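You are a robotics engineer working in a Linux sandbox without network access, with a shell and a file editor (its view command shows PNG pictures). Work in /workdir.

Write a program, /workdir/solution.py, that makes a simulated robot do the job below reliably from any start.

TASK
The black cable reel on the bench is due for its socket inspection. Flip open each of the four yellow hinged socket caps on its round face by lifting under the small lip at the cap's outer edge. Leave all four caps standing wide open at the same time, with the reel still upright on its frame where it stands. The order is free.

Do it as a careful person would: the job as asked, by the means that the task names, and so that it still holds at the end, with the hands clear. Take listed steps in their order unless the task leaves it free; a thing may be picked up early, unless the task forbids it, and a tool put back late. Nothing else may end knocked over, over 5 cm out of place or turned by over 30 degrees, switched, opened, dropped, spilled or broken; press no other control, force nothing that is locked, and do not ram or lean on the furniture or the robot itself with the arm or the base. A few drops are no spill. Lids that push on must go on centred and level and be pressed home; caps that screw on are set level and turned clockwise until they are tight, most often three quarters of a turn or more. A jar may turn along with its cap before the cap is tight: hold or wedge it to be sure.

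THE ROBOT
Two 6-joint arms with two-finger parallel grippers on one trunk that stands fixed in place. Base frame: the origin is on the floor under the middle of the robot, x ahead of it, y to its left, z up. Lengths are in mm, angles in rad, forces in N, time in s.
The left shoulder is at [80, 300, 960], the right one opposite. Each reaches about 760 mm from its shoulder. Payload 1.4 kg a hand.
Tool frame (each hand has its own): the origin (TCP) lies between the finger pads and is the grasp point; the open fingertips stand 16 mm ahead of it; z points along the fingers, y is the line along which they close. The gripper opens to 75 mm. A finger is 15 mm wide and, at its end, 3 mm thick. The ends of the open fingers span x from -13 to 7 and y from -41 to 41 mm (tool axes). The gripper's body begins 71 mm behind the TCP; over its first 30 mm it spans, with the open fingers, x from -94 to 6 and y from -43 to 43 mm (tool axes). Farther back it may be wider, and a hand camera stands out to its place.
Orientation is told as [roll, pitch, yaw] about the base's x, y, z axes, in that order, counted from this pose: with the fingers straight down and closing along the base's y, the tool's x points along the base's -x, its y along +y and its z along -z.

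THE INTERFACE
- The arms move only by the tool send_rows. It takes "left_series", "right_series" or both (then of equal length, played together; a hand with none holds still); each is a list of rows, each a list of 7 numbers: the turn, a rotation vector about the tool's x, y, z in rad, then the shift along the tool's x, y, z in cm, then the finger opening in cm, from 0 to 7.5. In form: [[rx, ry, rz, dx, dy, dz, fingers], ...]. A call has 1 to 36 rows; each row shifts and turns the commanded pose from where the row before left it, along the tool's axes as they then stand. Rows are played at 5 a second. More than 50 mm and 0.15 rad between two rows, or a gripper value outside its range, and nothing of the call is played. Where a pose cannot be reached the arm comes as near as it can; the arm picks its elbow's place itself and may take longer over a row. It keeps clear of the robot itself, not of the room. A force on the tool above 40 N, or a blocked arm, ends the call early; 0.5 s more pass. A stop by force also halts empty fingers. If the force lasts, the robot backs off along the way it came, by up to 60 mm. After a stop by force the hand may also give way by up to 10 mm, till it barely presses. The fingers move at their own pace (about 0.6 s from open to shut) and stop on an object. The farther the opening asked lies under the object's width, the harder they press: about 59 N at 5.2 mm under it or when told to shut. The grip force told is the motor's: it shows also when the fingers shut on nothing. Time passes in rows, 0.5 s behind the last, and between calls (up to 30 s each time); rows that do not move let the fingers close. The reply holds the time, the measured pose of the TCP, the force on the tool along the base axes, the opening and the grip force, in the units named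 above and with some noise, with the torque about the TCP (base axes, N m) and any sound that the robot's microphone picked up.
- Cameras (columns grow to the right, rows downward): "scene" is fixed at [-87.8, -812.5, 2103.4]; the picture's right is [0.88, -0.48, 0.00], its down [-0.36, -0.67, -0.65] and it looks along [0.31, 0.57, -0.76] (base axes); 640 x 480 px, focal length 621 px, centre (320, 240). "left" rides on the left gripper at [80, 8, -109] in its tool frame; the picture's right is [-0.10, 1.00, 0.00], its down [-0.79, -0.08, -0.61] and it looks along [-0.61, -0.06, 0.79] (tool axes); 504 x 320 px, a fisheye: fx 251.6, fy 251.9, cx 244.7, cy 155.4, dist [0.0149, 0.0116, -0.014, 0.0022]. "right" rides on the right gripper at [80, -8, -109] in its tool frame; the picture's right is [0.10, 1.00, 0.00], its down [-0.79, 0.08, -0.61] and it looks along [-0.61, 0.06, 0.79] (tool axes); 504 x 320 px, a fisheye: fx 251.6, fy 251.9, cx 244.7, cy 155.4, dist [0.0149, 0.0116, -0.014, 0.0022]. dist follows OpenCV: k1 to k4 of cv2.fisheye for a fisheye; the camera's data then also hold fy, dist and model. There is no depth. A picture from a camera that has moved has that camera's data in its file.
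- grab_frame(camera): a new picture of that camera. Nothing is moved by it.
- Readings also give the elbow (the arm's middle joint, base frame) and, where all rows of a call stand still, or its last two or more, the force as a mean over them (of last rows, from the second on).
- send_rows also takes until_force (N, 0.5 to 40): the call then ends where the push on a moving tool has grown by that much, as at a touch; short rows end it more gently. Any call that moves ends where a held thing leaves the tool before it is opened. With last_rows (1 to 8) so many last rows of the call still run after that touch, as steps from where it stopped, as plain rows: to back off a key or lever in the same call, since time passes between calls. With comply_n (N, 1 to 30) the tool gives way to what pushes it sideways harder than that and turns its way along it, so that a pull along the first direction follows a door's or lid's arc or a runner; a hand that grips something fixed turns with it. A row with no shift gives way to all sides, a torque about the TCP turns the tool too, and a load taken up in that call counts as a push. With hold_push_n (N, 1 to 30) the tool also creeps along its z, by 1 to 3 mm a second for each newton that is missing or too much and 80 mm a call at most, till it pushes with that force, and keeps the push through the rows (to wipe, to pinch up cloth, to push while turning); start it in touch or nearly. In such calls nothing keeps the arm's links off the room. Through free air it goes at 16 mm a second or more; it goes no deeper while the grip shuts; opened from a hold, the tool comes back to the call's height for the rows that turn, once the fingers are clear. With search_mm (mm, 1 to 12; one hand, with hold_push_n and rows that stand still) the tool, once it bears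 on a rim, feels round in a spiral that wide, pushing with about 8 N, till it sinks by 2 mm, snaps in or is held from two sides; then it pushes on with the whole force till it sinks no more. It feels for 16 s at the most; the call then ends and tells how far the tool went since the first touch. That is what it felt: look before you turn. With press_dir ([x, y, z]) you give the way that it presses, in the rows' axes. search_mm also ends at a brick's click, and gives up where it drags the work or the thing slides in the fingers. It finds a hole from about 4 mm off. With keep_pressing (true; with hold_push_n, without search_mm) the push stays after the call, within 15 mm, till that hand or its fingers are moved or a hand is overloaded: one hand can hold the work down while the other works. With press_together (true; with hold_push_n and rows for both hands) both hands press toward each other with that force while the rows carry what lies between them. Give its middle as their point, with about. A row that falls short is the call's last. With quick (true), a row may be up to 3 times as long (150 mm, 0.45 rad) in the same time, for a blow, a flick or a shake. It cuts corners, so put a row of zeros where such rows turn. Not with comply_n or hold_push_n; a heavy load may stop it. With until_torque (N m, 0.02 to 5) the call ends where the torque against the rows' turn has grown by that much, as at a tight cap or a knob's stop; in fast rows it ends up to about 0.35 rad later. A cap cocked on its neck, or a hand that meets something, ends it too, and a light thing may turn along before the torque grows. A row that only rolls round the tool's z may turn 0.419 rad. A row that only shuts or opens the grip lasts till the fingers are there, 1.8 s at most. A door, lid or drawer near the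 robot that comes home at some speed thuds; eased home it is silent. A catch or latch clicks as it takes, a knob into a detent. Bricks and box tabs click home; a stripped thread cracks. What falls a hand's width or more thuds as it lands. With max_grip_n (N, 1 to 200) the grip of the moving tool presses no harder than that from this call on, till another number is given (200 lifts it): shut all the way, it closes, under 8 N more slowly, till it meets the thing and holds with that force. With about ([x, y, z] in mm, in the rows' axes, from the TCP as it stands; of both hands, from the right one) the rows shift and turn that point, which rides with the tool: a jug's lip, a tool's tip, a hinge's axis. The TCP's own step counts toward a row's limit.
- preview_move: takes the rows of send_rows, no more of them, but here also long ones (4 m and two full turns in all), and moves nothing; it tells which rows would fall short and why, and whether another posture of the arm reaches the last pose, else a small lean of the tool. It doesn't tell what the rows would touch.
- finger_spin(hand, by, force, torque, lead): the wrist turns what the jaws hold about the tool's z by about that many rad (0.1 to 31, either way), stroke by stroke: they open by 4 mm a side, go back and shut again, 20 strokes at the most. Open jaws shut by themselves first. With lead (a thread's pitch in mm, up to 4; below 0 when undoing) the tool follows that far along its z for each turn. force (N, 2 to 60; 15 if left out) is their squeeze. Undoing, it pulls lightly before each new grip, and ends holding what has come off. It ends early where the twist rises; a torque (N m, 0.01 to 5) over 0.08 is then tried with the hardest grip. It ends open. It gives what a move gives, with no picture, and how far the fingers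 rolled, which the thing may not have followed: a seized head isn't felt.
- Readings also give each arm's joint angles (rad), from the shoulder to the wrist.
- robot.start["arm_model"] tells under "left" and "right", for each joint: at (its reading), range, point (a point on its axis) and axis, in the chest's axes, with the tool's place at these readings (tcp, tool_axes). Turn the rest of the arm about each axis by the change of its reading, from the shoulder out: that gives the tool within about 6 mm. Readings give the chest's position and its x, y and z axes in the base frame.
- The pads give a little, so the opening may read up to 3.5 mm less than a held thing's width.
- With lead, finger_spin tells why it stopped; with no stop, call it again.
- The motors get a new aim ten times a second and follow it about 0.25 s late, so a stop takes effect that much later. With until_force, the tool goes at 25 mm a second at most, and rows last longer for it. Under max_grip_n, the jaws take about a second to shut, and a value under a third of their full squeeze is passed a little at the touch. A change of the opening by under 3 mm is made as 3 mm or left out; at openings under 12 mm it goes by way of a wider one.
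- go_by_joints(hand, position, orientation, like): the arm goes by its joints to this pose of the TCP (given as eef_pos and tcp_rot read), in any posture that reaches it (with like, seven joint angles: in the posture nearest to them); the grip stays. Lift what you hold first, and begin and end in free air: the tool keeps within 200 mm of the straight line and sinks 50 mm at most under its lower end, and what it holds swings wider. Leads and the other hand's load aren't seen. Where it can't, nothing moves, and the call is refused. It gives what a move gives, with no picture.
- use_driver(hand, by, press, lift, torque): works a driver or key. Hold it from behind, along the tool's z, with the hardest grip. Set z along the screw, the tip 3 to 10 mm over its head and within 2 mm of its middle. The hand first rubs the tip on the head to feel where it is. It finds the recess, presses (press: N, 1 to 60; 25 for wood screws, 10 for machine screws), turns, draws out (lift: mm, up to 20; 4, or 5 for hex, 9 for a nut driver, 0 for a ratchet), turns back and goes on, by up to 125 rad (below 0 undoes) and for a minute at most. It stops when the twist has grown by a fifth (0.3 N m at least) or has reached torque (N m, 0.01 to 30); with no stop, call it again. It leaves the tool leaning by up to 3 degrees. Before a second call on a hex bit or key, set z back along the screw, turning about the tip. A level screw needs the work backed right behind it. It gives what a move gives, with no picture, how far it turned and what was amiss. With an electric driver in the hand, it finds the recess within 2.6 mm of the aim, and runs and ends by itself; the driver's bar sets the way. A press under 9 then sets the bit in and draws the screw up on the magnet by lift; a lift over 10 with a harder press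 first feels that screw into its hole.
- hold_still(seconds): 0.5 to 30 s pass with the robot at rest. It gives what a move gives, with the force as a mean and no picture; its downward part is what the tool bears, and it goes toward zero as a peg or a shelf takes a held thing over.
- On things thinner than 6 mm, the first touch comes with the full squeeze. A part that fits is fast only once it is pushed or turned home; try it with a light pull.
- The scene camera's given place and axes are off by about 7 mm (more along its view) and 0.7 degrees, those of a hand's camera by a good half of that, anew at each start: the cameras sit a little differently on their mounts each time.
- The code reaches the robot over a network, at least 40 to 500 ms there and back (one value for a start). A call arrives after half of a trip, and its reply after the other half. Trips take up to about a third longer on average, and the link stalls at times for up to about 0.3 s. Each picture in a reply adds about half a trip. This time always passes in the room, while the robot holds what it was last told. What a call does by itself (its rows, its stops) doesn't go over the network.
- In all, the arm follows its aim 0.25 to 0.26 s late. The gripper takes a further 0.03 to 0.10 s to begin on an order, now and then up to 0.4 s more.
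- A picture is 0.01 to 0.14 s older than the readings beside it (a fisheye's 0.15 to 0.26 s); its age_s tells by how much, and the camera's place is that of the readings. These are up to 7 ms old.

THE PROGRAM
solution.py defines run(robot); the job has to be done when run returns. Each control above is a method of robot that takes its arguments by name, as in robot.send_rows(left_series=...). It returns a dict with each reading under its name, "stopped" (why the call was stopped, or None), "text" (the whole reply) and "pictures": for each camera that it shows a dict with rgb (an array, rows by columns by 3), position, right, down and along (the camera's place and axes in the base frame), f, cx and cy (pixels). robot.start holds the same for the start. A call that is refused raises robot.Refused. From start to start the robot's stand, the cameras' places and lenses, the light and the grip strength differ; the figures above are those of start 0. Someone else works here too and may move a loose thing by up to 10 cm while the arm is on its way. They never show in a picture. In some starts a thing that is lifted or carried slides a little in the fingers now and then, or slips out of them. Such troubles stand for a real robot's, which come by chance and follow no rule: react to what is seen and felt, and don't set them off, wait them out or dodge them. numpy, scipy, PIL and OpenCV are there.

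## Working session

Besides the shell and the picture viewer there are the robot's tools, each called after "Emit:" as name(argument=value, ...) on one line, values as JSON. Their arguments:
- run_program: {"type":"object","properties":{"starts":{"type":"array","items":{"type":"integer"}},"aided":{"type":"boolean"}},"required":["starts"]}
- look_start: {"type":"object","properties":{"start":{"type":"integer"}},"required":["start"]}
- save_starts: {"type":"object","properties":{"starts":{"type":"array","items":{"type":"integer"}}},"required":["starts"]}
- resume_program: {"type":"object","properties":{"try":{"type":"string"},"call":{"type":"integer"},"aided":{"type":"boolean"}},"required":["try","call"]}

Start 0 reads:
clock: 0.0
left_eef_pos: [305.6, 302.3, 1033.1]
left_tcp_rot: [0.007, -0.002, 0.002]
left_wrist_force: [-0.7, 1.1, 0.5]
left_torque: [-0.02, 0.01, 0.01]
left_width: 75.0
left_gripper_force: 0.0
left_joint angles: [-0.005, 0.084, 0.0, 1.525, 1.531, 1.578, -0.003]
left_elbow: [102.1, 300.0, 1222.9]
right_eef_pos: [238.1, -460.7, 1034.2]
right_tcp_rot: [0.005, -0.009, -0.006]
right_wrist_force: [0.1, -0.5, -0.9]
right_torque: [0.01, -0.01, 0.0]
right_width: 75.0
right_gripper_force: 0.0
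right_joint angles: [-0.632, 0.024, 0.0, 1.583, 1.529, 1.562, -0.627]
right_elbow: [81.1, -314.9, 1223.9]
chest position: [-0.1, -0.1, 959.8]
chest axes: [[1.0, 0.0, 0.0], [0.0, 1.0, 0.0], [0.0, 0.0, 1.0]]
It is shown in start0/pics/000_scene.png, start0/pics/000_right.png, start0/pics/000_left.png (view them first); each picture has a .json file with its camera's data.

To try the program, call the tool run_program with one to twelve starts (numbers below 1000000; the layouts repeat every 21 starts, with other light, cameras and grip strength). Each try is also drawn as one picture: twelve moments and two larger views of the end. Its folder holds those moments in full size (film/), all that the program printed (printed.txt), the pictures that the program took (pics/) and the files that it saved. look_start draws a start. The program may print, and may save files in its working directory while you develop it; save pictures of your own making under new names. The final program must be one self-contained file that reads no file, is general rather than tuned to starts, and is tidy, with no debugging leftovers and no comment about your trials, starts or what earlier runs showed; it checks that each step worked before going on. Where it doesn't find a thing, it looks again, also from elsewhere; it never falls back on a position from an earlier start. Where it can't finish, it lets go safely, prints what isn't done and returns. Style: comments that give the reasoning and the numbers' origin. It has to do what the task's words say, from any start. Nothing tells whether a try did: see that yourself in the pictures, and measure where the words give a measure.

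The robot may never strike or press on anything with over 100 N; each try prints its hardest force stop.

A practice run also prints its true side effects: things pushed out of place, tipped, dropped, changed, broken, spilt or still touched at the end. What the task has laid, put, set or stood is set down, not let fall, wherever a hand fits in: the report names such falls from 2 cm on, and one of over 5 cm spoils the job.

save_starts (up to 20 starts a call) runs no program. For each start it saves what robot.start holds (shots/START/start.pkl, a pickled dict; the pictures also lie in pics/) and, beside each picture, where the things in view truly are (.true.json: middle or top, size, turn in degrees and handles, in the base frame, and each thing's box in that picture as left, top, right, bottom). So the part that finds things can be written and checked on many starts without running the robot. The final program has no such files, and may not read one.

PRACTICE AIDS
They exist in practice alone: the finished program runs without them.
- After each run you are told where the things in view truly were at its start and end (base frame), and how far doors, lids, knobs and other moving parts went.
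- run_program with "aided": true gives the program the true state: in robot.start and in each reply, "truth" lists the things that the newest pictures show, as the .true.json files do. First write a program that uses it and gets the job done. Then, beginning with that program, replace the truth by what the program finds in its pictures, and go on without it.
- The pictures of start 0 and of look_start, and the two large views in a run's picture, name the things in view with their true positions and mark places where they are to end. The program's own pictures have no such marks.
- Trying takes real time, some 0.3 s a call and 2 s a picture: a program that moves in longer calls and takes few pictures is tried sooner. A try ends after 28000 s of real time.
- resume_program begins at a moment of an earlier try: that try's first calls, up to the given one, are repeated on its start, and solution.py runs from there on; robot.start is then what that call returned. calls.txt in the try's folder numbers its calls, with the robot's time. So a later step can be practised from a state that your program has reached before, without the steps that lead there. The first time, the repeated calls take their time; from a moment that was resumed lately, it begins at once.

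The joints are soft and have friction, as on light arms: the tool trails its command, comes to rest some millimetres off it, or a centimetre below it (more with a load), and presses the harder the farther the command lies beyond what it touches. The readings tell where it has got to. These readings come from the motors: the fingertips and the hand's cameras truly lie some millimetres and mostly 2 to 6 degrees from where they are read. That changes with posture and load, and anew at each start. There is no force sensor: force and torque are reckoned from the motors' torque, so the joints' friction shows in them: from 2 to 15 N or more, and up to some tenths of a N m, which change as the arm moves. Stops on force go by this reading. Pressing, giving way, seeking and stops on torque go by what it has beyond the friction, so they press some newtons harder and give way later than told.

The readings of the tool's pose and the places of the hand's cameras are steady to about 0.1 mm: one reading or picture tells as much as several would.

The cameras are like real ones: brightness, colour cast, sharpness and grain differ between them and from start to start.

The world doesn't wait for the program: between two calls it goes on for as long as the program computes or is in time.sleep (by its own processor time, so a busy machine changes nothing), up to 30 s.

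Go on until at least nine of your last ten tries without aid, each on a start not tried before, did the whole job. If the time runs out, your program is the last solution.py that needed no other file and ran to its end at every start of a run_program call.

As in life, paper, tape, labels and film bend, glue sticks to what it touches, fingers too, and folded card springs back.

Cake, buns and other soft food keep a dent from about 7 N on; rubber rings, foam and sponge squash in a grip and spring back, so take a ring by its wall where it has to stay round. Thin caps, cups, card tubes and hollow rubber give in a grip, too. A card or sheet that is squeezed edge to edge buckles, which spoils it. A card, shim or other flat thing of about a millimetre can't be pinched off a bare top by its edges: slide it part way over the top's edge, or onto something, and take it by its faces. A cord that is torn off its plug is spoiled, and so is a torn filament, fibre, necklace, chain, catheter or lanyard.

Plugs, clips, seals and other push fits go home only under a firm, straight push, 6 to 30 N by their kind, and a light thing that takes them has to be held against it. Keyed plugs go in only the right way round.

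```bash
cd /workdir; ls -laR . | head -50; cat start0/pics/*.json; nproc; free -g; python3 -c "import cv2, scipy, numpy; print(cv2.__version__, scipy.__version__, numpy.__version__)"
```

```text
.:
total 16
drwxr-xr-x  4 agent agent 4096 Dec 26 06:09 .
drwxr-xr-x 22 root  root  4096 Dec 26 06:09 ..
drwxr-xr-x  2 agent agent 4096 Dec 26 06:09 pics
drwxr-xr-x  3 agent agent 4096 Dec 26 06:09 start0

./pics:
total 8
drwxr-xr-x 2 agent agent 4096 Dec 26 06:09 .
drwxr-xr-x 4 agent agent 4096 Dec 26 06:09 ..

./start0:
total 12
drwxr-xr-x 3 agent agent 4096 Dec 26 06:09 .
drwxr-xr-x 4 agent agent 4096 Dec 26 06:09 ..
drwxr-xr-x 2 agent agent 4096 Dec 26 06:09 pics

./start0/pics:
total 980
drwxr-xr-x 2 agent agent   4096 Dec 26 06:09 .
drwxr-xr-x 3 agent agent   4096 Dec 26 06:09 ..
-rw-r--r-- 1 agent agent    270 Jan  1  1970 000_left.json
-rw-r--r-- 1 agent agent 254529 Jan  1  1970 000_left.png
-rw-r--r-- 1 agent agent    271 Jan  1  1970 000_right.json
-rw-r--r-- 1 agent agent 235105 Jan  1  1970 000_right.png
-rw-r--r-- 1 agent agent    197 Jan  1  1970 000_scene.json
-rw-r--r-- 1 agent agent 487327 Jan  1  1970 000_scene.png
{"position": [225.6, 309.5, 1141.2], "right": [0.0949, 0.9954, 0.0065], "down": [0.7861, -0.079, 0.6129], "along": [0.6107, -0.053, -0.7901], "f": 251.6, "cx": 244.7, "cy": 155.4, "fy": 251.9, "dist": [0.0149, 0.0116, -0.014, 0.0022], "model": "fisheye", "age_s": 0.158}{"position": [157.5, -468.7, 1143.0], "right": [-0.0938, 0.9956, 0.0034], "down": [0.782, 0.0716, 0.6192], "along": [0.6162, 0.0608, -0.7853], "f": 251.6, "cx": 244.7, "cy": 155.4, "fy": 251.9, "dist": [0.0149, 0.0116, -0.014, 0.0022], "model": "fisheye", "age_s": 0.196}{"position": [-87.8, -812.5, 2103.4], "right": [0.8779, -0.4789, 0.0], "down": [-0.3629, -0.6653, -0.6524], "along":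 [0.3124, 0.5727, -0.7579], "f": 620.7, "cx": 320.0, "cy": 240.0, "age_s": 0.071}2
               total        used        free      shared  buff/cache   available
Mem:               3           0           3           0           0           3
Swap:              0           0           0
4.12.0 1.16.1 2.3.5
```

View /workdir/start0/pics/000_scene.png

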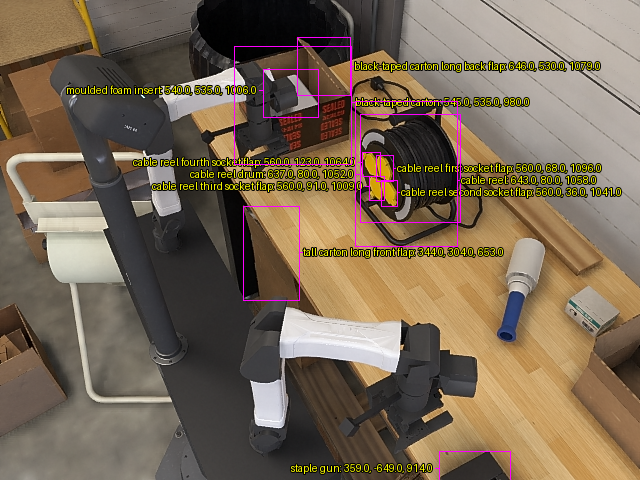

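View /workdir/start0/pics/000_right.png

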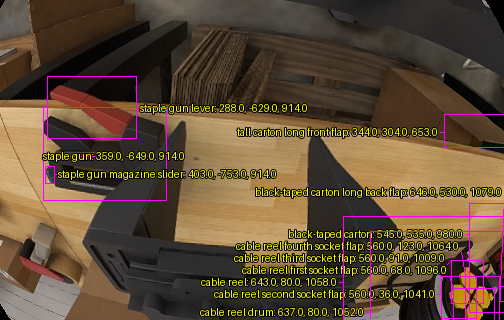

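View /workdir/start0/pics/000_left.png

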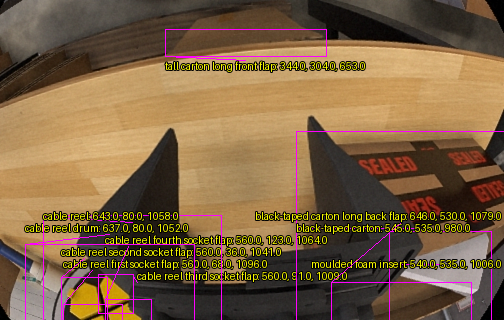

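Emit:
save_starts(starts=[0,1,2,3,4,5,6,7,8,9,10,11,12,13,14,15,16,17,18,19])

```text
shots/0: start.pkl, pics/000_scene.true.json, pics/000_right.true.json, pics/000_left.true.json
shots/1: start.pkl, pics/000_scene.true.json, pics/000_right.true.json, pics/000_left.true.json
shots/2: start.pkl, pics/000_scene.true.json, pics/000_right.true.json, pics/000_left.true.json
shots/3: start.pkl, pics/000_scene.true.json, pics/000_right.true.json, pics/000_left.true.json
shots/4: start.pkl, pics/000_scene.true.json, pics/000_right.true.json, pics/000_left.true.json
shots/5: start.pkl, pics/000_scene.true.json, pics/000_right.true.json, pics/000_left.true.json
shots/6: start.pkl, pics/000_scene.true.json, pics/000_right.true.json, pics/000_left.true.json
shots/7: start.pkl, pics/000_scene.true.json, pics/000_right.true.json, pics/000_left.true.json
shots/8: start.pkl, pics/000_scene.true.json, pics/000_right.true.json, pics/000_left.true.json
shots/9: start.pkl, pics/000_scene.true.json, pics/000_right.true.json, pics/000_left.true.json
shots/10: start.pkl, pics/000_scene.true.json, pics/000_right.true.json, pics/000_left.true.json
shots/11: start.pkl, pics/000_scene.true.json, pics/000_right.true.json, pics/000_left.true.json
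shots/12: start.pkl, pics/000_scene.true.json, pics/000_right.true.json, pics/000_left.true.json
shots/13: start.pkl, pics/000_scene.true.json, pics/000_right.true.json, pics/000_left.true.json
shots/14: start.pkl, pics/000_scene.true.json, pics/000_right.true.json, pics/000_left.true.json
shots/15: start.pkl, pics/000_scene.true.json, pics/000_right.true.json, pics/000_left.true.json
shots/16: start.pkl, pics/000_scene.true.json, pics/000_right.true.json, pics/000_left.true.json
shots/17: start.pkl, pics/000_scene.true.json, pics/000_right.true.json, pics/000_left.true.json
shots/18: start.pkl, pics/000_scene.true.json, pics/000_right.true.json, pics/000_left.true.json
shots/19: start.pkl, pics/000_scene.true.json, pics/000_right.true.json, pics/000_left.true.json
```

```bash
cd /workdir; ls shots/0 shots/0/pics; cat shots/0/pics/000_scene.true.json; echo; python3 -c "
import pickle
d=pickle.load(open('shots/0/start.pkl','rb'))
for k,v in d.items():
    if k=='pictures':
        for c,p in v.items(): print(c,{a:(b if a!='rgb' else b.shape) for a,b in p.items()})
    else: print(k,repr(v))
"
```

```text
shots/0:
pics
start.pkl

shots/0/pics:
000_left.json
000_left.png
000_left.true.json
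000_right.json
000_right.png
000_right.true.json
000_scene.json
000_scene.png
000_scene.true.json
{"time_s": 0.0, "things": [{"name": "cable reel first socket flap", "centre": [560.0, 68.0, 1096.0], "handles": [[555.0, 60.0, 1123.0]], "moves": "turns", "axis": [0.0, -0.96, -0.26], "pivot": [561.0, 74.0, 1072.0], "now": 0.1, "shut_open": [0.0, 95.0], "box": [376, 155, 393, 181]}, {"name": "cable reel second socket flap", "centre": [560.0, 36.0, 1041.0], "handles": [[555.0, 9.0, 1033.0]], "moves": "turns", "axis": [0.0, 0.26, -0.96], "pivot": [561.0, 60.0, 1047.0], "now": -0.0, "shut_open": [0.0, 95.0], "box": [381, 180, 397, 206]}, {"name": "cable reel third socket flap", "centre": [560.0, 91.0, 1009.0], "handles": [[555.0, 99.0, 982.0]], "moves": "turns", "axis": [0.0, 0.96, 0.26], "pivot": [561.0, 85.0, 1033.0], "now": -0.0, "shut_open": [0.0, 95.0], "box": [369, 176, 384, 200]}, {"name": "cable reel fourth socket flap", "centre": [560.0, 123.0, 1064.0], "handles": [[555.0, 150.0, 1072.0]], "moves": "turns", "axis": [0.0, -0.26, 0.96], "pivot": [561.0, 99.0, 1058.0], "now": 0.0, "shut_open": [0.0, 95.0], "box": [362, 152, 380, 176]}, {"name": "staple gun lever", "centre": [288.0, -629.0, 914.0], "handles": [[263.0, -675.0, 914.0]], "moves": "turns", "axis": [0.0, 0.0, 1.0], "pivot": [310.0, -580.0, 914.0], "now": -0.0, "shut_open": [0.0, 22.0]}, {"name": "staple gun", "centre": [359.0, -649.0, 914.0], "size": [193.0, 28.0, 122.0], "yaw": -90.0, "tilt": 90, "foot_top_z": [900.0, 928.0], "box": [439, 451, 510, 480]}, {"name": "moulded foam insert", "centre": [540.0, 535.0, 1006.0], "size": [200.0, 130.0, 205.0], "yaw": -93.0, "tilt": 0, "foot_top_z": [904.0, 1109.0], "box": [263, 69, 318, 117]}, {"name": "black-taped carton", "centre": [545.0, 535.0, 980.0], "size": [275.0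, 240.0, 161.0], "yaw": -93.0, "tilt": 0, "foot_top_z": [900.0, 1061.0], "box": [234, 46, 351, 164]}, {"name": "staple gun magazine slider", "centre": [403.0, -753.0, 914.0], "handles": [[400.0, -753.0, 914.0]], "moves": "slides", "axis": [0.0, -1.0, 0.0], "now": 0.0, "shut_open": [0.0, 90.0]}, {"name": "tall carton long front flap", "centre": [344.0, 304.0, 653.0], "handles": [[337.0, 304.0, 722.0]], "moves": "turns", "axis": [0.07, -1.0, 0.0], "pivot": [352.0, 305.0, 572.0], "now": 96.0, "shut_open": [0.0, 190.0], "box": [243, 206, 299, 300]}, {"name": "cable reel drum", "centre": [637.0, 80.0, 1052.0], "handles": [[552.0, 100.0, 951.0]], "moves": "turns", "axis": [1.0, 0.0, 0.0], "pivot": [640.0, 80.0, 1052.0], "now": 0.2, "shut_open": [0.0, 360.0], "box": [360, 114, 460, 222]}, {"name": "black-taped carton long back flap", "centre": [646.0, 530.0, 1079.0], "handles": [[636.0, 530.0, 1087.0]], "moves": "turns", "axis": [0.05, 1.0, 0.0], "pivot": [663.0, 529.0, 1063.0], "now": 42.0, "shut_open": [0.0, 190.0], "box": [297, 37, 350, 95]}, {"name": "cable reel", "centre": [643.0, 80.0, 1058.0], "size": [235.0, 201.0, 322.0], "yaw": -90.0, "tilt": 0, "foot_top_z": [896.0, 1220.0], "box": [355, 101, 457, 246]}]}
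stopped None
text 'clock: 0.0\nleft_eef_pos: [305.6, 302.3, 1033.1]\nleft_tcp_rot: [0.007, -0.002, 0.002]\nleft_wrist_force: [-0.7, 1.1, 0.5]\nleft_torque: [-0.02, 0.01, 0.01]\nleft_width: 75.0\nleft_gripper_force: 0.0\nleft_joint angles: [-0.005, 0.084, 0.0, 1.525, 1.531, 1.578, -0.003]\nleft_elbow: [102.1, 300.0, 1222.9]\nright_eef_pos: [238.1, -460.7, 1034.2]\nright_tcp_rot: [0.005, -0.009, -0.006]\nright_wrist_force: [0.1, -0.5, -0.9]\nright_torque: [0.01, -0.01, 0.0]\nright_width: 75.0\nright_gripper_force: 0.0\nright_joint angles: [-0.632, 0.024, 0.0, 1.583, 1.529, 1.562, -0.627]\nright_elbow: [81.1, -314.9, 1223.9]\nchest position: [-0.1, -0.1, 959.8]\nchest axes: [[1.0, 0.0, 0.0], [0.0, 1.0, 0.0], [0.0, 0.0, 1.0]]'
clock 0.0
left_eef_pos [305.6, 302.3, 1033.1]
left_tcp_rot [0.007, -0.002, 0.002]
left_wrist_force [-0.7, 1.1, 0.5]
left_torque [-0.02, 0.01, 0.01]
left_width 75.0
left_gripper_force 0.0
left_joint angles [-0.005, 0.084, 0.0, 1.525, 1.531, 1.578, -0.003]
left_elbow [102.1, 300.0, 1222.9]
right_eef_pos [238.1, -460.7, 1034.2]
right_tcp_rot [0.005, -0.009, -0.006]
right_wrist_force [0.1, -0.5, -0.9]
right_torque [0.01, -0.01, 0.0]
right_width 75.0
right_gripper_force 0.0
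right_joint angles [-0.632, 0.024, 0.0, 1.583, 1.529, 1.562, -0.627]
right_elbow [81.1, -314.9, 1223.9]
chest position [-0.1, -0.1, 959.8]
chest axes [[1.0, 0.0, 0.0], [0.0, 1.0, 0.0], [0.0, 0.0, 1.0]]
scene {'position': array([ -87.8, -812.5, 2103.4]), 'right': array([ 0.8779, -0.4789,  0.    ]), 'down': array([-0.3629, -0.6653, -0.6524]), 'along': array([ 0.3124,  0.5727, -0.7579]), 'f': 620.7, 'cx': 320.0, 'cy': 240.0, 'age_s': 0.071, 'rgb': (480, 640, 3)}
right {'position': array([ 157.5, -468.7, 1143. ]), 'right': array([-0.0938,  0.9956,  0.0034]), 'down': array([0.782 , 0.0716, 0.6192]), 'along': array([ 0.6162,  0.0608, -0.7853]), 'f': 251.6, 'cx': 244.7, 'cy': 155.4, 'fy': 251.9, 'dist': array([ 0.0149,  0.0116, -0.014 ,  0.0022]), 'model': 'fisheye', 'age_s': 0.196, 'rgb': (320, 504, 3)}
left {'position': array([ 225.6,  309.5, 1141.2]), 'right': array([0.0949, 0.9954, 0.0065]), 'down': array([ 0.7861, -0.079 ,  0.6129]), 'along': array([ 0.6107, -0.053 , -0.7901]), 'f': 251.6, 'cx': 244.7, 'cy': 155.4, 'fy': 251.9, 'dist': array([ 0.0149,  0.0116, -0.014 ,  0.0022]), 'model': 'fisheye', 'age_s': 0.158, 'rgb': (320, 504, 3)}
arm_model {'left': {'at': [-0.00454, 0.08343, 0.0, 1.52594, 1.53013, 1.57743, -0.00314], 'range': [[-2.58309, 3.01942], [-1.53589, 2.05949], [0.0, 0.0], [0.03491, 3.05433], [-1.53589, 1.53589], [0.03491, 3.10669], [-2.05949, 2.05949]], 'point': [[60.0, 300.0, -40.9], [80.0, 300.1, 0.0], [80.0, 300.1, 0.0], [102.0, 300.2, 263.1], [349.2, 301.3, 313.5], [388.8, 301.5, 239.6], [349.4, 301.5, 204.2]], 'axis': [[0.0, 0.0, -1.0], [-0.0045, 1.0, 0.0], [0.0, 0.0, 0.0], [-0.0045, 1.0, 0.0], [-0.0045, 1.0, 0.0], [1.0, 0.0045, 0.002], [-0.0019, -0.0066, 1.0]], 'slides': [False, False, False, False, False, False, False], 'tcp': [305.6, 302.3, 73.2], 'tool_axes':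 [[-1.0, -0.0013, -0.0019], [-0.0013, 1.0, 0.0066], [0.0019, 0.0066, -1.0]]}, 'right': {'at': [-0.63163, 0.02374, 0.0, 1.58389, 1.52961, 1.56224, -0.62657], 'range': [[-2.58309, 3.01942], [-1.53589, 2.05949], [0.0, 0.0], [0.03491, 3.05433], [-1.53589, 1.53589], [0.03491, 3.10669], [-2.05949, 2.05949]], 'point': [[60.0, -300.0, -40.9], [76.2, -311.8, 0.0], [76.2, -311.8, 0.0], [81.2, -315.5, 263.9], [280.6, -461.4, 314.9], [312.7, -484.9, 241.1], [281.1, -461.4, 205.6]], 'axis': [[0.0, 0.0, 1.0], [0.5905, 0.807, 0.0], [0.0, 0.0, 0.0], [0.5905, 0.807, 0.0], [0.5905, 0.807, 0.0], [-0.807, 0.5905, -0.0045], [0.0087, 0.0043, -1.0]], 'slides': [False, False, False, False, False, False, False], 'tcp': [238.3, -460.6, 74.2], 'tool_axes': [[-1.0, 0.005, -0.0087], [0.005, 1.0, 0.0044], [0.0087, 0.0043, -1.0]]}}
```

Emit:
save_starts(starts=[20,21,22,23])

```text
shots/20: start.pkl, pics/000_scene.true.json, pics/000_right.true.json, pics/000_left.true.json
shots/21: start.pkl, pics/000_scene.true.json, pics/000_right.true.json, pics/000_left.true.json
shots/22: start.pkl, pics/000_scene.true.json, pics/000_right.true.json, pics/000_left.true.json
shots/23: start.pkl, pics/000_scene.true.json, pics/000_right.true.json, pics/000_left.true.json
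```

```bash
cd /workdir; mkdir -p tools view; cat > tools/summ.py <<'E'
import json,pickle,numpy as np
for s in range(24):
    d=pickle.load(open(f'shots/{s}/start.pkl','rb'))
    T={}
    for c in ['scene','left','right']:
        for t in json.load(open(f'shots/{s}/pics/000_{c}.true.json'))['things']: T.setdefault(t['name'],t)
    r=T.get('cable reel');dr=T.get('cable reel drum')
    print(s,'reel',r['centre'],r['size'],r['yaw'],r['foot_top_z'],'drum',dr['pivot'],dr['axis'],dr['now'],'chest',d['chest position'])
    for n in ['first','second','third','fourth']:
        t=T.get(f'cable reel {n} socket flap')
        if t: print('    ',t['centre'],t['handles'],t['pivot'],t['axis'],t['now'],t['shut_open'])
    print('    L',d['left_eef_pos'],'R',d['right_eef_pos'],'cam',d['pictures']['scene']['position'],d['pictures']['scene']['f'])
E
python3 tools/summ.py
python3 -c "
from PIL import Image
for k in range(2):
    im=Image.new('RGB',(640*3,480*4))
    for i in range(12):
        im.paste(Image.open(f'shots/{k*12+i}/pics/000_scene.png'),(640*(i%3),480*(i//3)))
    im.save(f'view/scenes{k}.png')
"
```

```text
0 reel [643.0, 80.0, 1058.0] [235.0, 201.0, 322.0] -90.0 [896.0, 1220.0] drum [640.0, 80.0, 1052.0] [1.0, 0.0, 0.0] 0.2 chest [-0.1, -0.1, 959.8]
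     [560.0, 68.0, 1096.0] [[555.0, 60.0, 1123.0]] [561.0, 74.0, 1072.0] [0.0, -0.96, -0.26] 0.1 [0.0, 95.0]
     [560.0, 36.0, 1041.0] [[555.0, 9.0, 1033.0]] [561.0, 60.0, 1047.0] [0.0, 0.26, -0.96] -0.0 [0.0, 95.0]
     [560.0, 91.0, 1009.0] [[555.0, 99.0, 982.0]] [561.0, 85.0, 1033.0] [0.0, 0.96, 0.26] -0.0 [0.0, 95.0]
     [560.0, 123.0, 1064.0] [[555.0, 150.0, 1072.0]] [561.0, 99.0, 1058.0] [0.0, -0.26, 0.96] 0.0 [0.0, 95.0]
    L [305.6, 302.3, 1033.1] R [238.1, -460.7, 1034.2] cam [ -87.8 -812.5 2103.4] 620.7Traceback (most recent call last):
  File "/workdir/tools/summ.py", line 8, in <module>
    print(s,'reel',r['centre'],r['size'],r['yaw'],r['foot_top_z'],'drum',dr['pivot'],dr['axis'],dr['now'],'chest',d['chest position'])
                   ~^^^^^^^^^^
TypeError: 'NoneType' object is not subscriptable
```

View /workdir/view/scenes0.png

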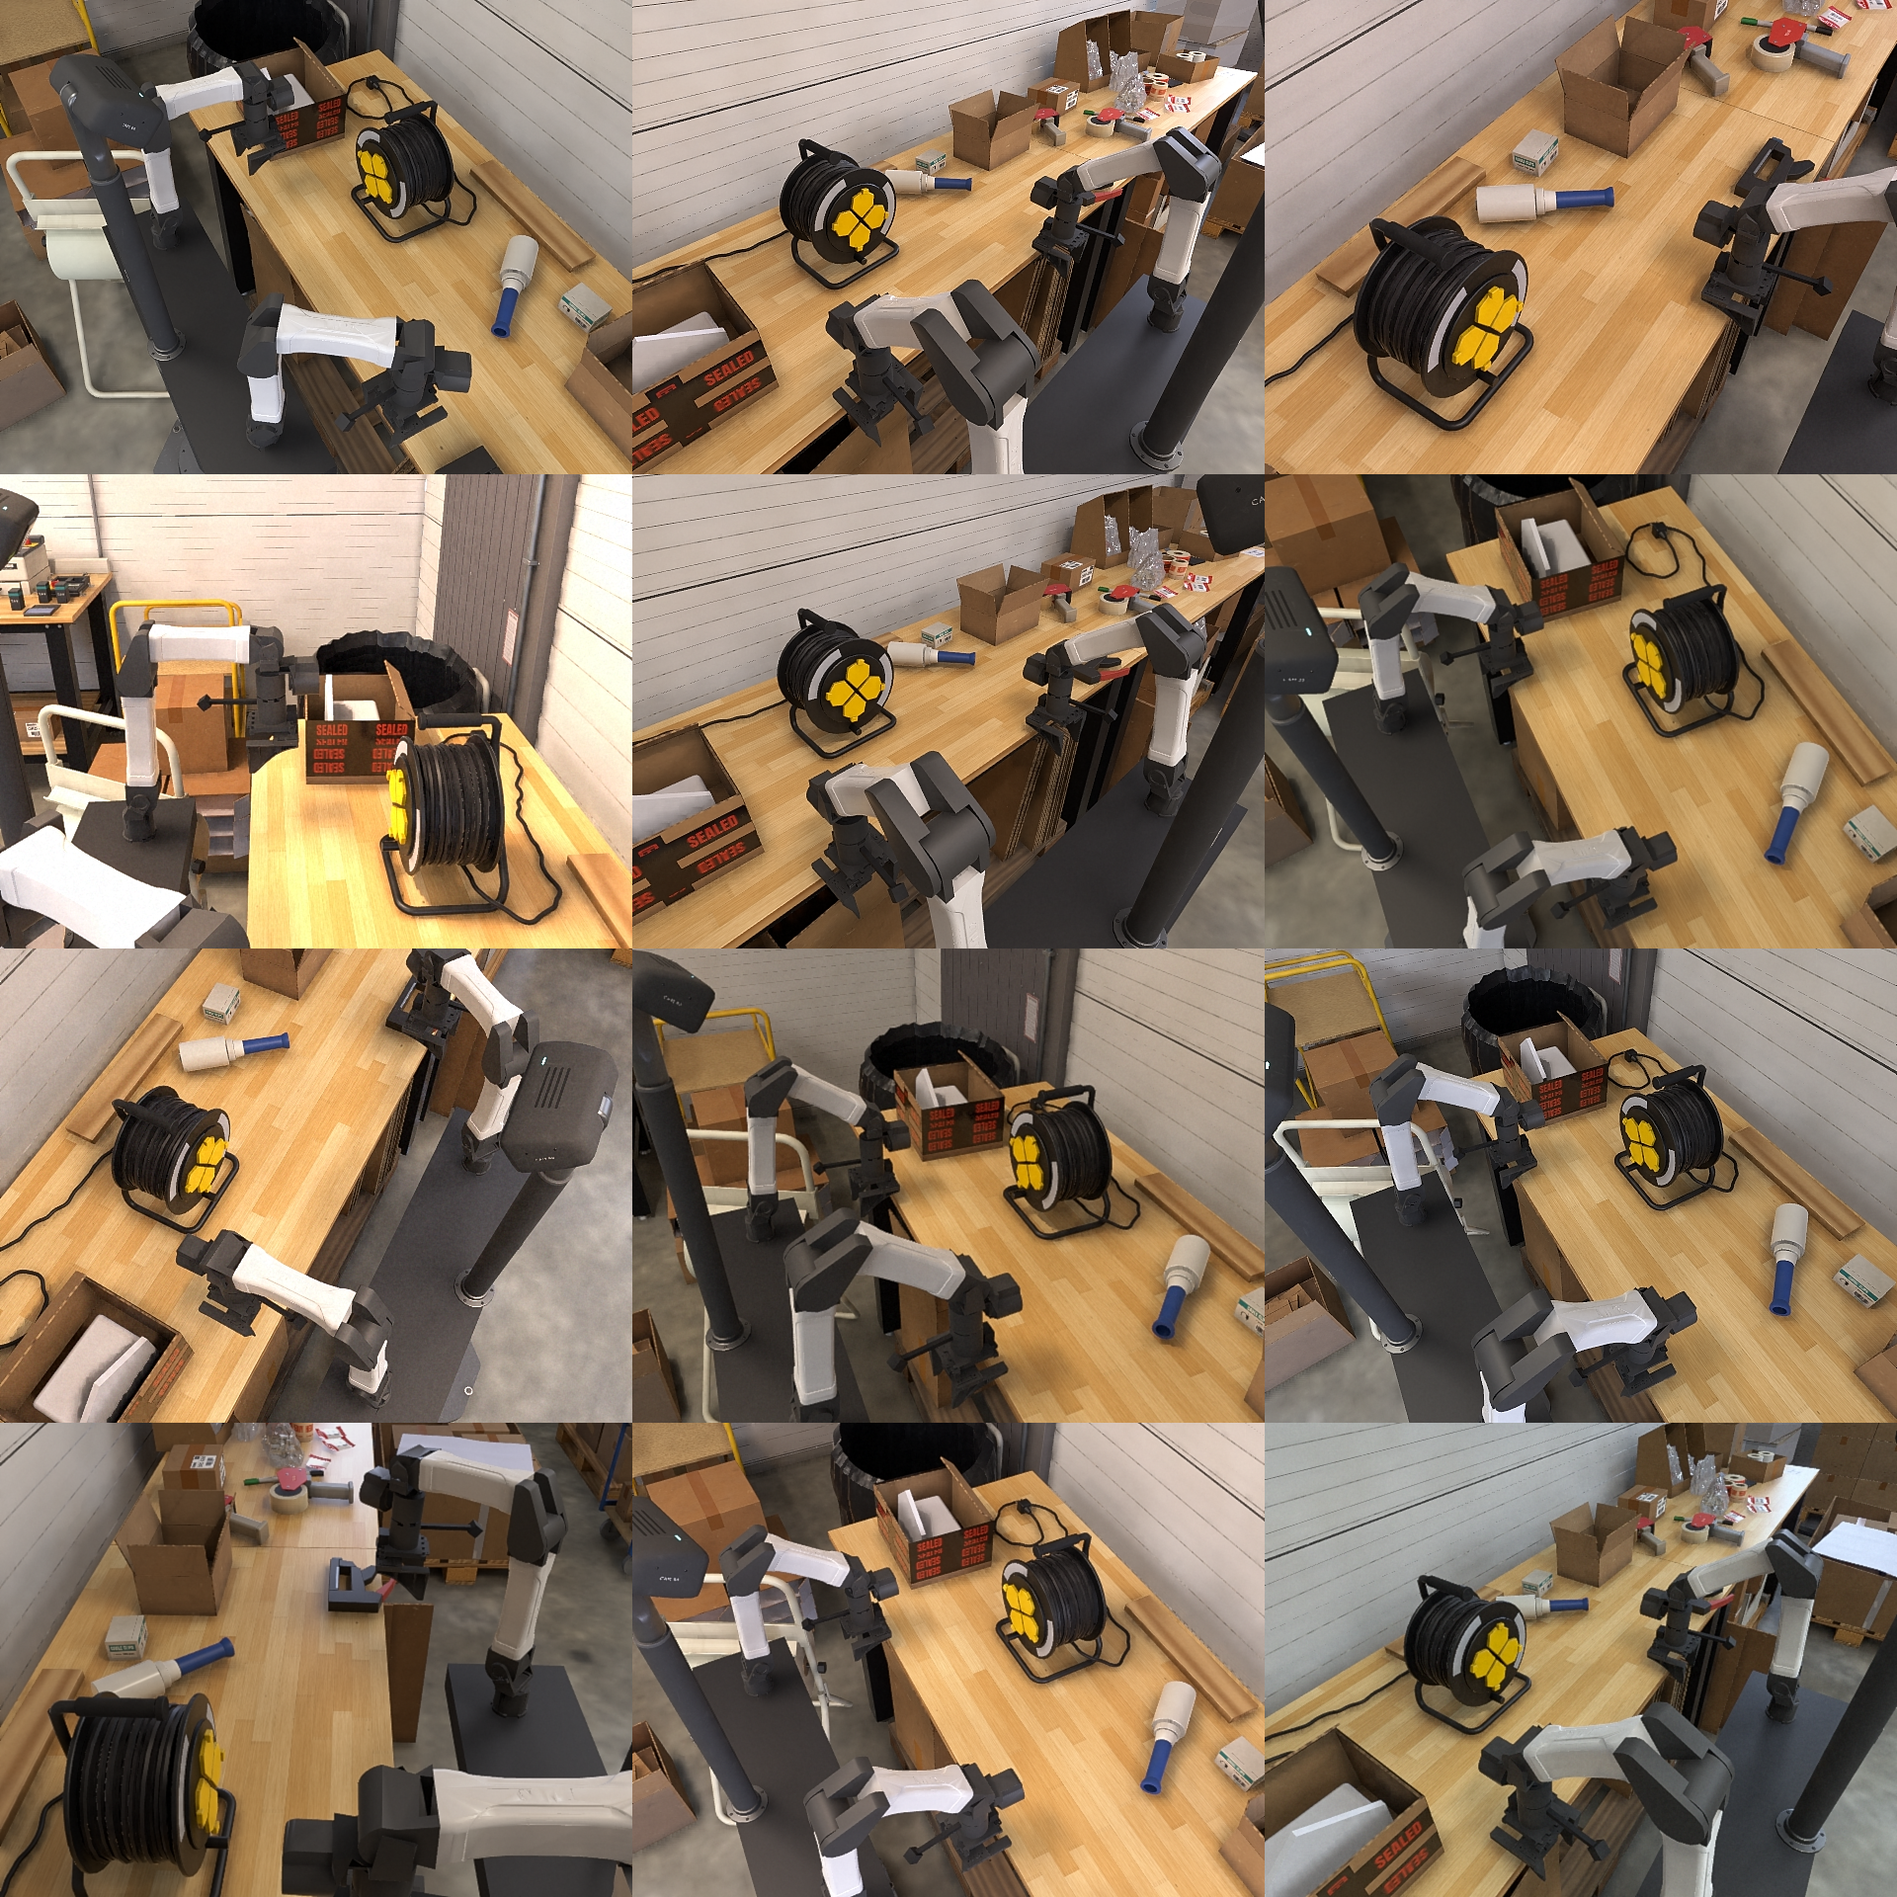

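View /workdir/view/scenes1.png

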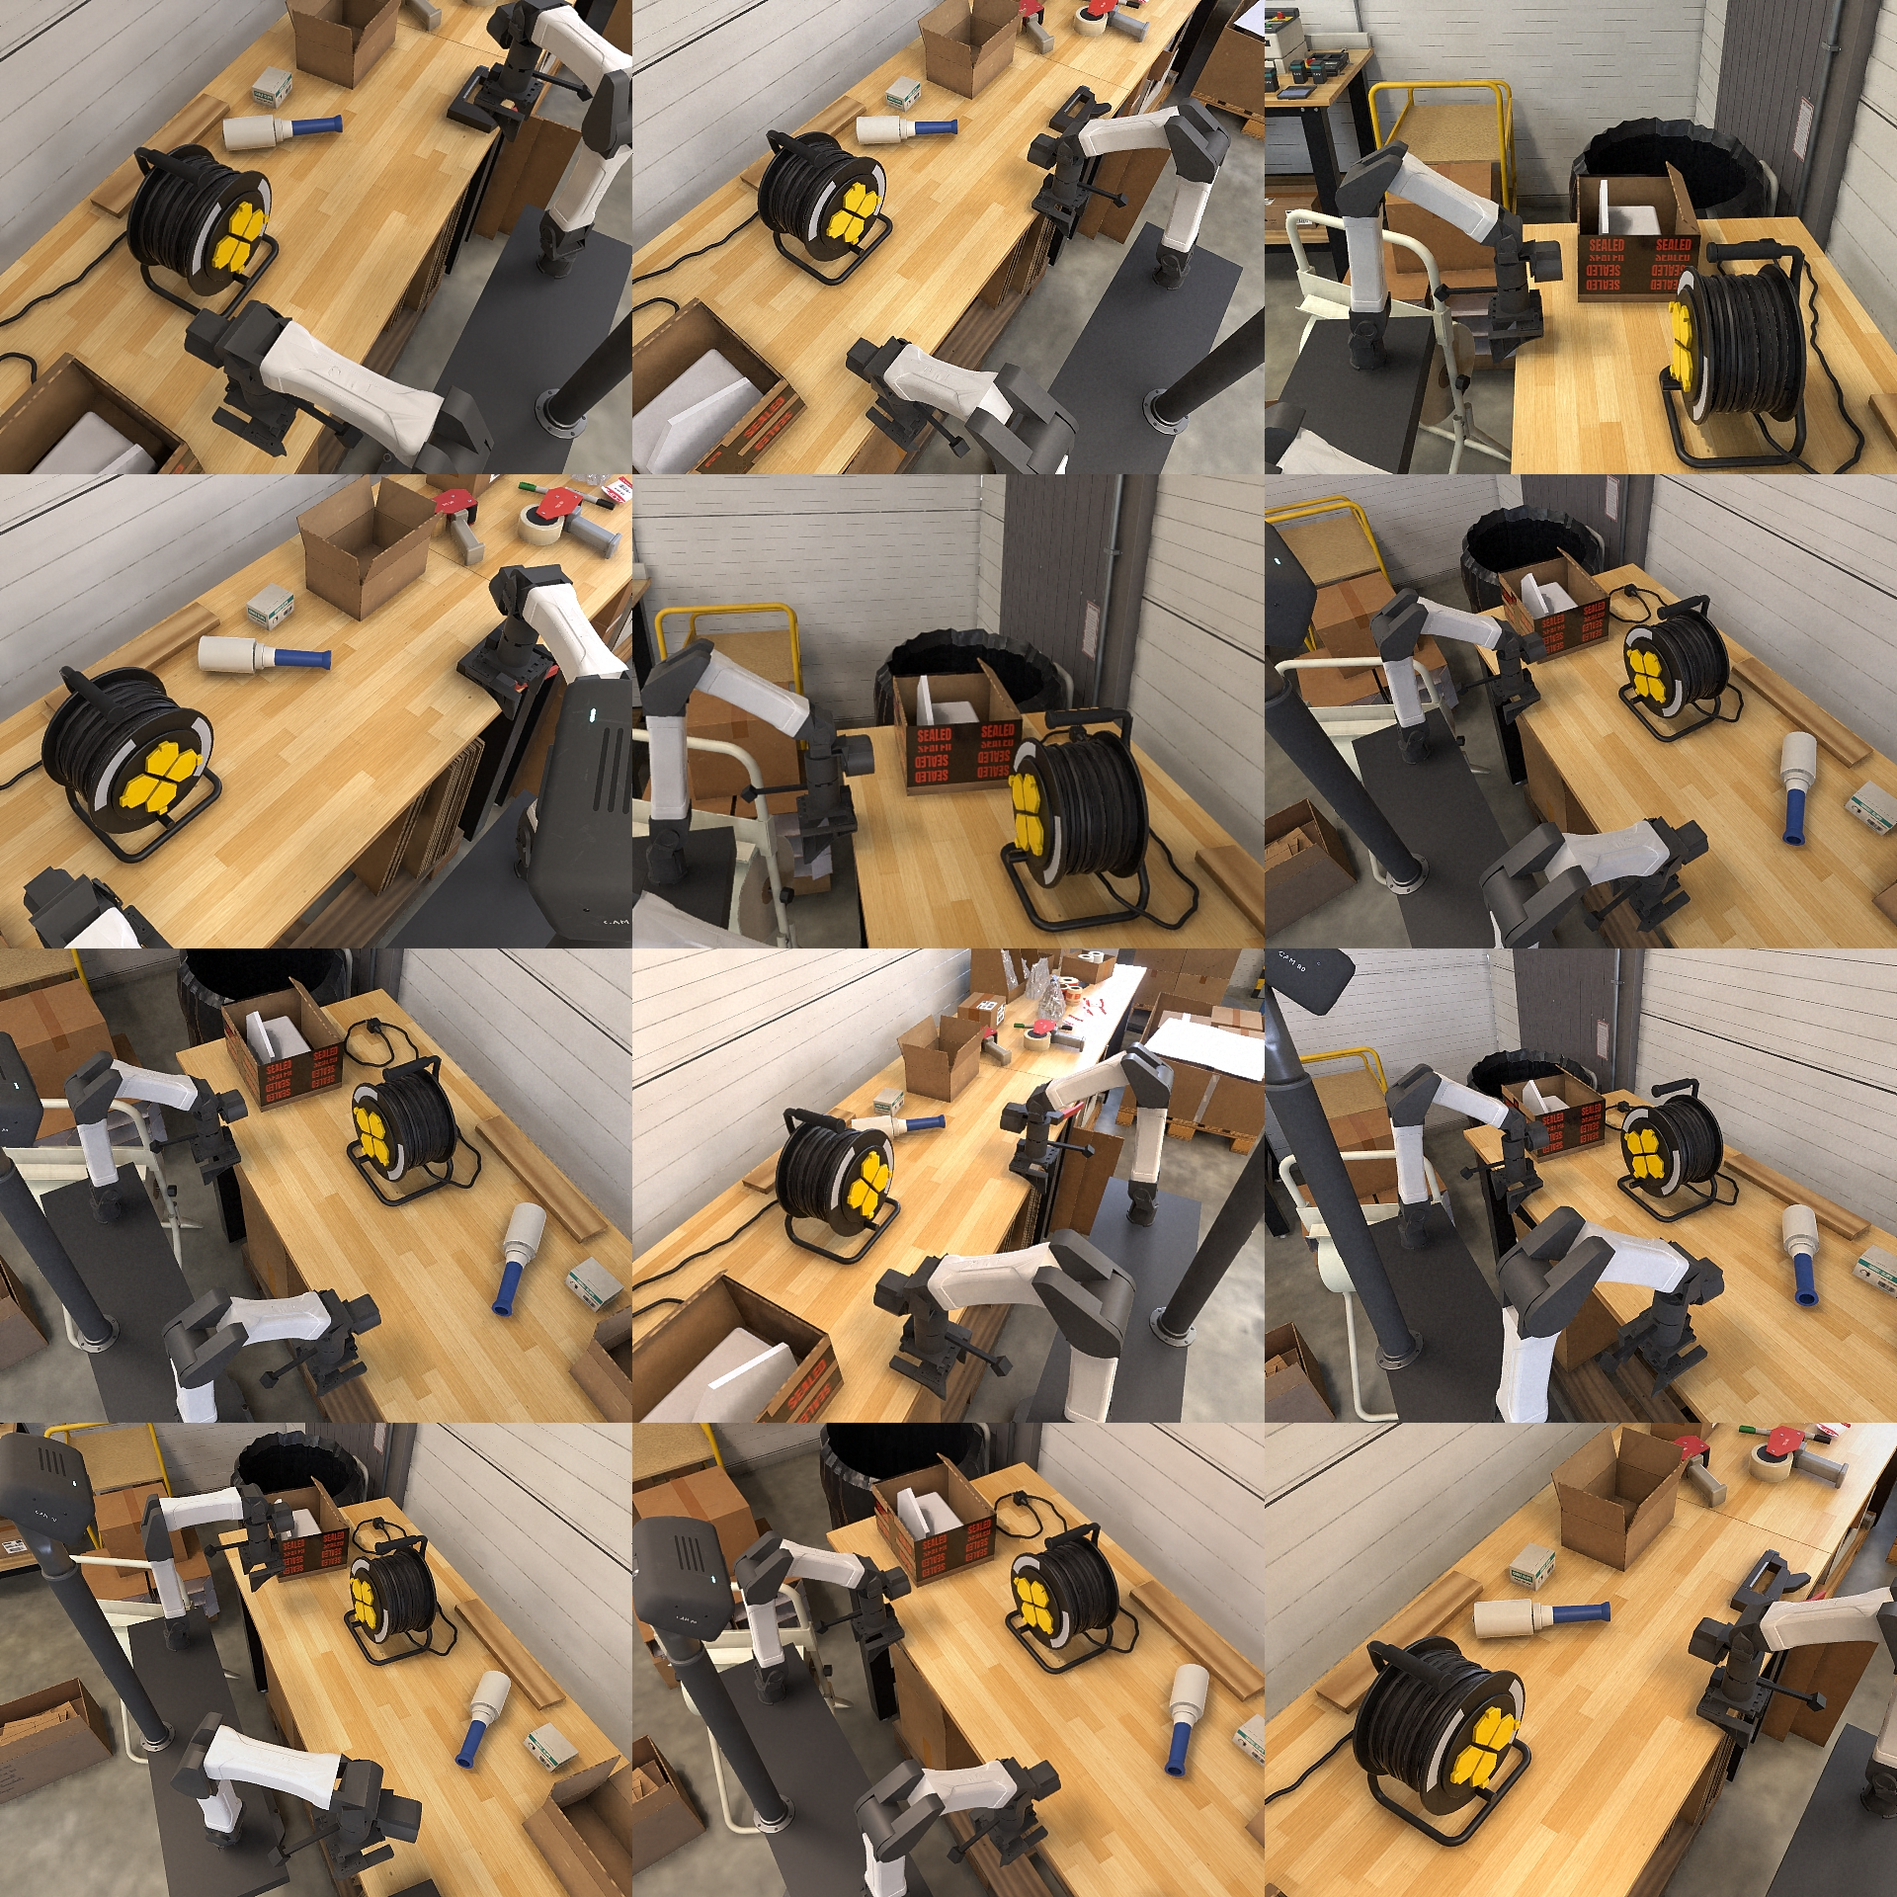

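```bash
cd /workdir; cat > tools/summ.py <<'E'
import json,pickle,numpy as np
for s in range(24):
    d=pickle.load(open(f'shots/{s}/start.pkl','rb'))
    T={}
    for c in ['scene','left','right']:
        for t in json.load(open(f'shots/{s}/pics/000_{c}.true.json'))['things']: T.setdefault(t['name'],t)
    r=T.get('cable reel');dr=T.get('cable reel drum')
    fl=[T.get(f'cable reel {n} socket flap') for n in ['first','second','third','fourth']]
    print(s,'reel',r and (r['centre'],r['yaw']),'drum',dr and (dr['pivot'],dr['axis'],dr['now']), 'cz',d['chest position'][2])
    if s<3: print(list(T))
    if all(fl):
        c=np.mean([f['centre'] for f in fl],0); h=np.array(fl[0]['handles'][0])-c
        print('    c',c,'ang',np.degrees(np.arctan2(h[1],h[2])).round(1),[f['now'] for f in fl],'L',d['left_eef_pos'],'R',d['right_eef_pos'])
E
python3 tools/summ.py; cat shots/1/pics/000_scene.true.json | head -c 1500
```

```text
0 reel ([643.0, 80.0, 1058.0], -90.0) drum ([640.0, 80.0, 1052.0], [1.0, 0.0, 0.0], 0.2) cz 959.8
['cable reel first socket flap', 'cable reel second socket flap', 'cable reel third socket flap', 'cable reel fourth socket flap', 'staple gun lever', 'staple gun', 'moulded foam insert', 'black-taped carton', 'staple gun magazine slider', 'tall carton long front flap', 'cable reel drum', 'black-taped carton long back flap', 'cable reel']
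    c [ 560.    79.5 1052.5] ang -15.5 [0.1, -0.0, -0.0, 0.0] L [305.6, 302.3, 1033.1] R [238.1, -460.7, 1034.2]
1 reel None drum None cz 960.0
['cable reel first socket flap', 'cable reel second socket flap', 'cable reel third socket flap', 'cable reel fourth socket flap', 'tall carton long front flap', 'staple gun lever', 'paper roll stand far brake knob', 'staple gun', 'paper roll stand tear bar', 'moulded foam insert', 'tall carton short right flap', 'black-taped carton']
    c [ 660.    79.5 1052.5] ang -15.5 [0.1, -0.0, -0.0, 0.0] L [306.3, 300.0, 884.3] R [304.8, -301.5, 883.9]
2 reel None drum None cz 960.2
['cable reel first socket flap', 'cable reel second socket flap', 'cable reel third socket flap', 'cable reel fourth socket flap', 'tall carton long front flap', 'staple gun', 'paper roll stand far brake knob', 'moulded foam insert', 'black-taped carton', 'tall carton short right flap', 'paper roll stand tear bar', 'stretch film dispenser']
    c [ 610.    79.5 1052.5] ang -15.5 [0.1, -0.0, -0.0, 0.0] L [302.4, 302.4, 884.8] R [306.2, -300.2, 884.0]
3 reel ([643.0, 80.0, 1058.0], -90.0) drum ([640.0, 80.0, 1052.0], [1.0, 0.0, 0.0], 0.2) cz 959.9
    c [ 560.    79.5 1052.5] ang -15.5 [0.1, -0.0, -0.0, 0.0] L [305.8, 302.4, 1033.3] R [237.4, -462.2, 1034.3]
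4 reel None drum None cz 960.1
    c [ 660.    79.5 1052.5] ang -15.5 [0.1, -0.0, -0.0, 0.0] L [306.3, 300.2, 885.1] R [308.8, -298.3, 885.1]
5 reel None drum None cz 959.8
    c [ 610.    79.5 1052.5] ang -15.5 [0.1, -0.0, -0.0, 0.0] L [306.6, 299.7, 885.7] R [309.2, -300.5, 885.3]
6 reel ([643.0, 80.0, 1058.0], -90.0) drum ([640.0, 80.0, 1052.0], [1.0, 0.0, 0.0], 0.2) cz 960.1
    c [ 560.    79.5 1052.5] ang -15.5 [0.1, -0.0, -0.0, 0.0] L [306.1, 300.4, 1033.2] R [236.7, -462.9, 1034.6]
7 reel None drum None cz 960.0
    c [ 660.    79.5 1052.5] ang -15.5 [0.1, -0.0, -0.0, 0.0] L [306.5, 302.3, 884.1] R [306.0, -297.7, 884.7]
8 reel None drum None cz 960.1
    c [ 610.    79.5 1052.5] ang -15.5 [0.1, -0.0, -0.0, 0.0] L [306.6, 300.4, 885.2] R [306.9, -302.1, 884.3]
9 reel ([643.0, 80.0, 1058.0], -90.0) drum ([640.0, 80.0, 1052.0], [1.0, 0.0, 0.0], 0.2) cz 960.1
    c [ 560.    79.5 1052.5] ang -15.5 [0.1, -0.0, -0.0, 0.0] L [305.5, 300.7, 1033.1] R [236.6, -462.1, 1034.2]
10 reel None drum None cz 960.1
    c [ 660.    79.5 1052.5] ang -15.5 [0.1, -0.0, -0.0, 0.0] L [304.7, 300.4, 884.9] R [302.8, -298.4, 884.3]
11 reel None drum None cz 959.8
    c [ 610.    79.5 1052.5] ang -15.5 [0.1, -0.0, -0.0, 0.0] L [305.9, 300.4, 885.8] R [306.5, -298.4, 884.8]
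12 reel ([643.0, 80.0, 1058.0], -90.0) drum ([640.0, 80.0, 1052.0], [1.0, 0.0, 0.0], 0.2) cz 960.0
    c [ 560.    79.5 1052.5] ang -15.5 [0.1, -0.0, -0.0, 0.0] L [306.4, 301.1, 1033.3] R [237.0, -462.6, 1034.7]
13 reel None drum None cz 960.1
    c [ 660.    79.5 1052.5] ang -15.5 [0.1, -0.0, -0.0, 0.0] L [309.2, 300.9, 886.0] R [308.1, -302.7, 884.1]
14 reel None drum None cz 960.0
    c [ 610.    79.5 1052.5] ang -15.5 [0.1, -0.0, -0.0, 0.0] L [305.2, 302.3, 885.5] R [306.2, -299.3, 884.4]
15 reel ([643.0, 80.0, 1058.0], -90.0) drum ([640.0, 80.0, 1052.0], [1.0, 0.0, 0.0], 0.2) cz 959.9
    c [ 560.    79.5 1052.5] ang -15.5 [0.1, -0.0, -0.0, 0.0] L [305.8, 302.4, 1033.1] R [237.2, -461.3, 1034.4]
16 reel None drum None cz 960.1
    c [ 660.    79.5 1052.5] ang -15.5 [0.1, -0.0, -0.0, 0.0] L [306.0, 300.0, 885.0] R [305.8, -302.3, 884.2]
17 reel None drum None cz 959.9
    c [ 610.    79.5 1052.5] ang -15.5 [0.1, -0.0, -0.0, 0.0] L [306.0, 301.4, 884.7] R [306.5, -301.3, 884.5]
18 reel None drum None cz 959.8
    c [ 660.    79.5 1052.5] ang -15.5 [0.1, -0.0, -0.0, 0.0] L [305.7, 302.5, 885.0] R [306.1, -298.8, 884.5]
19 reel None drum None cz 960.1
    c [ 610.    79.5 1052.5] ang -15.5 [0.1, -0.0, -0.0, 0.0] L [306.4, 300.6, 885.2] R [309.1, -300.5, 885.0]
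20 reel None drum None cz 960.1
    c [ 610.    79.5 1052.5] ang -15.5 [0.1, -0.0, -0.0, 0.0] L [306.4, 298.2, 885.8] R [307.9, -301.3, 885.8]
21 reel ([643.0, 80.0, 1058.0], -90.0) drum ([640.0, 80.0, 1052.0], [1.0, 0.0, 0.0], 0.2) cz 959.9
    c [ 560.    79.5 1052.5] ang -15.5 [0.1, -0.0, -0.0, 0.0] L [305.5, 302.4, 1033.2] R [238.2, -460.5, 1034.2]
22 reel None drum None cz 960.0
    c [ 660.    79.5 1052.5] ang -15.5 [0.1, -0.0, -0.0, 0.0] L [306.3, 300.1, 884.4] R [304.6, -301.2, 883.8]
23 reel None drum None cz 960.1
    c [ 610.    79.5 1052.5] ang -15.5 [0.1, -0.0, -0.0, 0.0] L [302.6, 299.9, 884.9] R [307.2, -302.0, 884.6]
{"time_s": 0.0, "things": [{"name": "cable reel first socket flap", "centre": [660.0, 68.0, 1096.0], "handles": [[655.0, 60.0, 1123.0]], "moves": "turns", "axis": [0.0, -0.96, -0.26], "pivot": [661.0, 74.0, 1072.0], "now": 0.1, "shut_open": [0.0, 95.0], "box": [221, 190, 244, 220]}, {"name": "cable reel second socket flap", "centre": [660.0, 36.0, 1041.0], "handles": [[655.0, 9.0, 1033.0]], "moves": "turns", "axis": [0.0, 0.26, -0.96], "pivot": [661.0, 60.0, 1047.0], "now": -0.0, "shut_open": [0.0, 95.0], "box": [233, 207, 260, 232]}, {"name": "cable reel third socket flap", "centre": [660.0, 91.0, 1009.0], "handles": [[655.0, 99.0, 982.0]], "moves": "turns", "axis": [0.0, 0.96, 0.26], "pivot": [661.0, 85.0, 1033.0], "now": -0.0, "shut_open": [0.0, 95.0], "box": [218, 225, 241, 255]}, {"name": "cable reel fourth socket flap", "centre": [660.0, 123.0, 1064.0], "handles": [[655.0, 150.0, 1072.0]], "moves": "turns", "axis": [0.0, -0.26, 0.96], "pivot": [661.0, 99.0, 1058.0], "now": 0.0, "shut_open": [0.0, 95.0], "box": [202, 213, 229, 239]}, {"name": "tall carton long front flap", "centre": [444.0, 304.0, 653.0], "handles": [[437.0, 304.0, 722.0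]], "moves": "turns", "axis": [0.07, -1.0, 0.0], "pivot": [452.0, 305.0, 572.0], "now": 96.0, "shut_open": [0.0, 190.0], "box": [179, 406, 277, 480]}, {"name": "staple gun lever", "centre": [388.0, -629.0, 914.0], "handles": [[363.0, -675.0, 914.0]], "moves": "turns", "axis": [0.0, 0.0, 1.0], "pivot": [410.0, -580.0, 914.0], "now": -0.0, 
```

```bash
cd /workdir; python3 -c "
from PIL import Image
ims=[(15,(90,720-480,250,880-480)),(2,(150,250,310,410)),(1,(170,160,290,280)),(14,(380,260,540,420)),(9,(130,260,290,420)),(16,(340,270,500,430))]
im=Image.new('RGB',(640*3,640*2))
for i,(s,b) in enumerate(ims):
    im.paste(Image.open(f'shots/{s}/pics/000_scene.png').crop(b).resize((640,640),Image.LANCZOS),(640*(i%3),640*(i//3)))
im.save('view/a.png')
im=Image.new('RGB',(504*3,320*2))
for i,s in enumerate([0,1,2]):
    im.paste(Image.open(f'shots/{s}/pics/000_left.png'),(504*i,0))
    im.paste(Image.open(f'shots/{s}/pics/000_right.png'),(504*i,320))
im.save('view/b.png')
"
```

```text
(no output)
```

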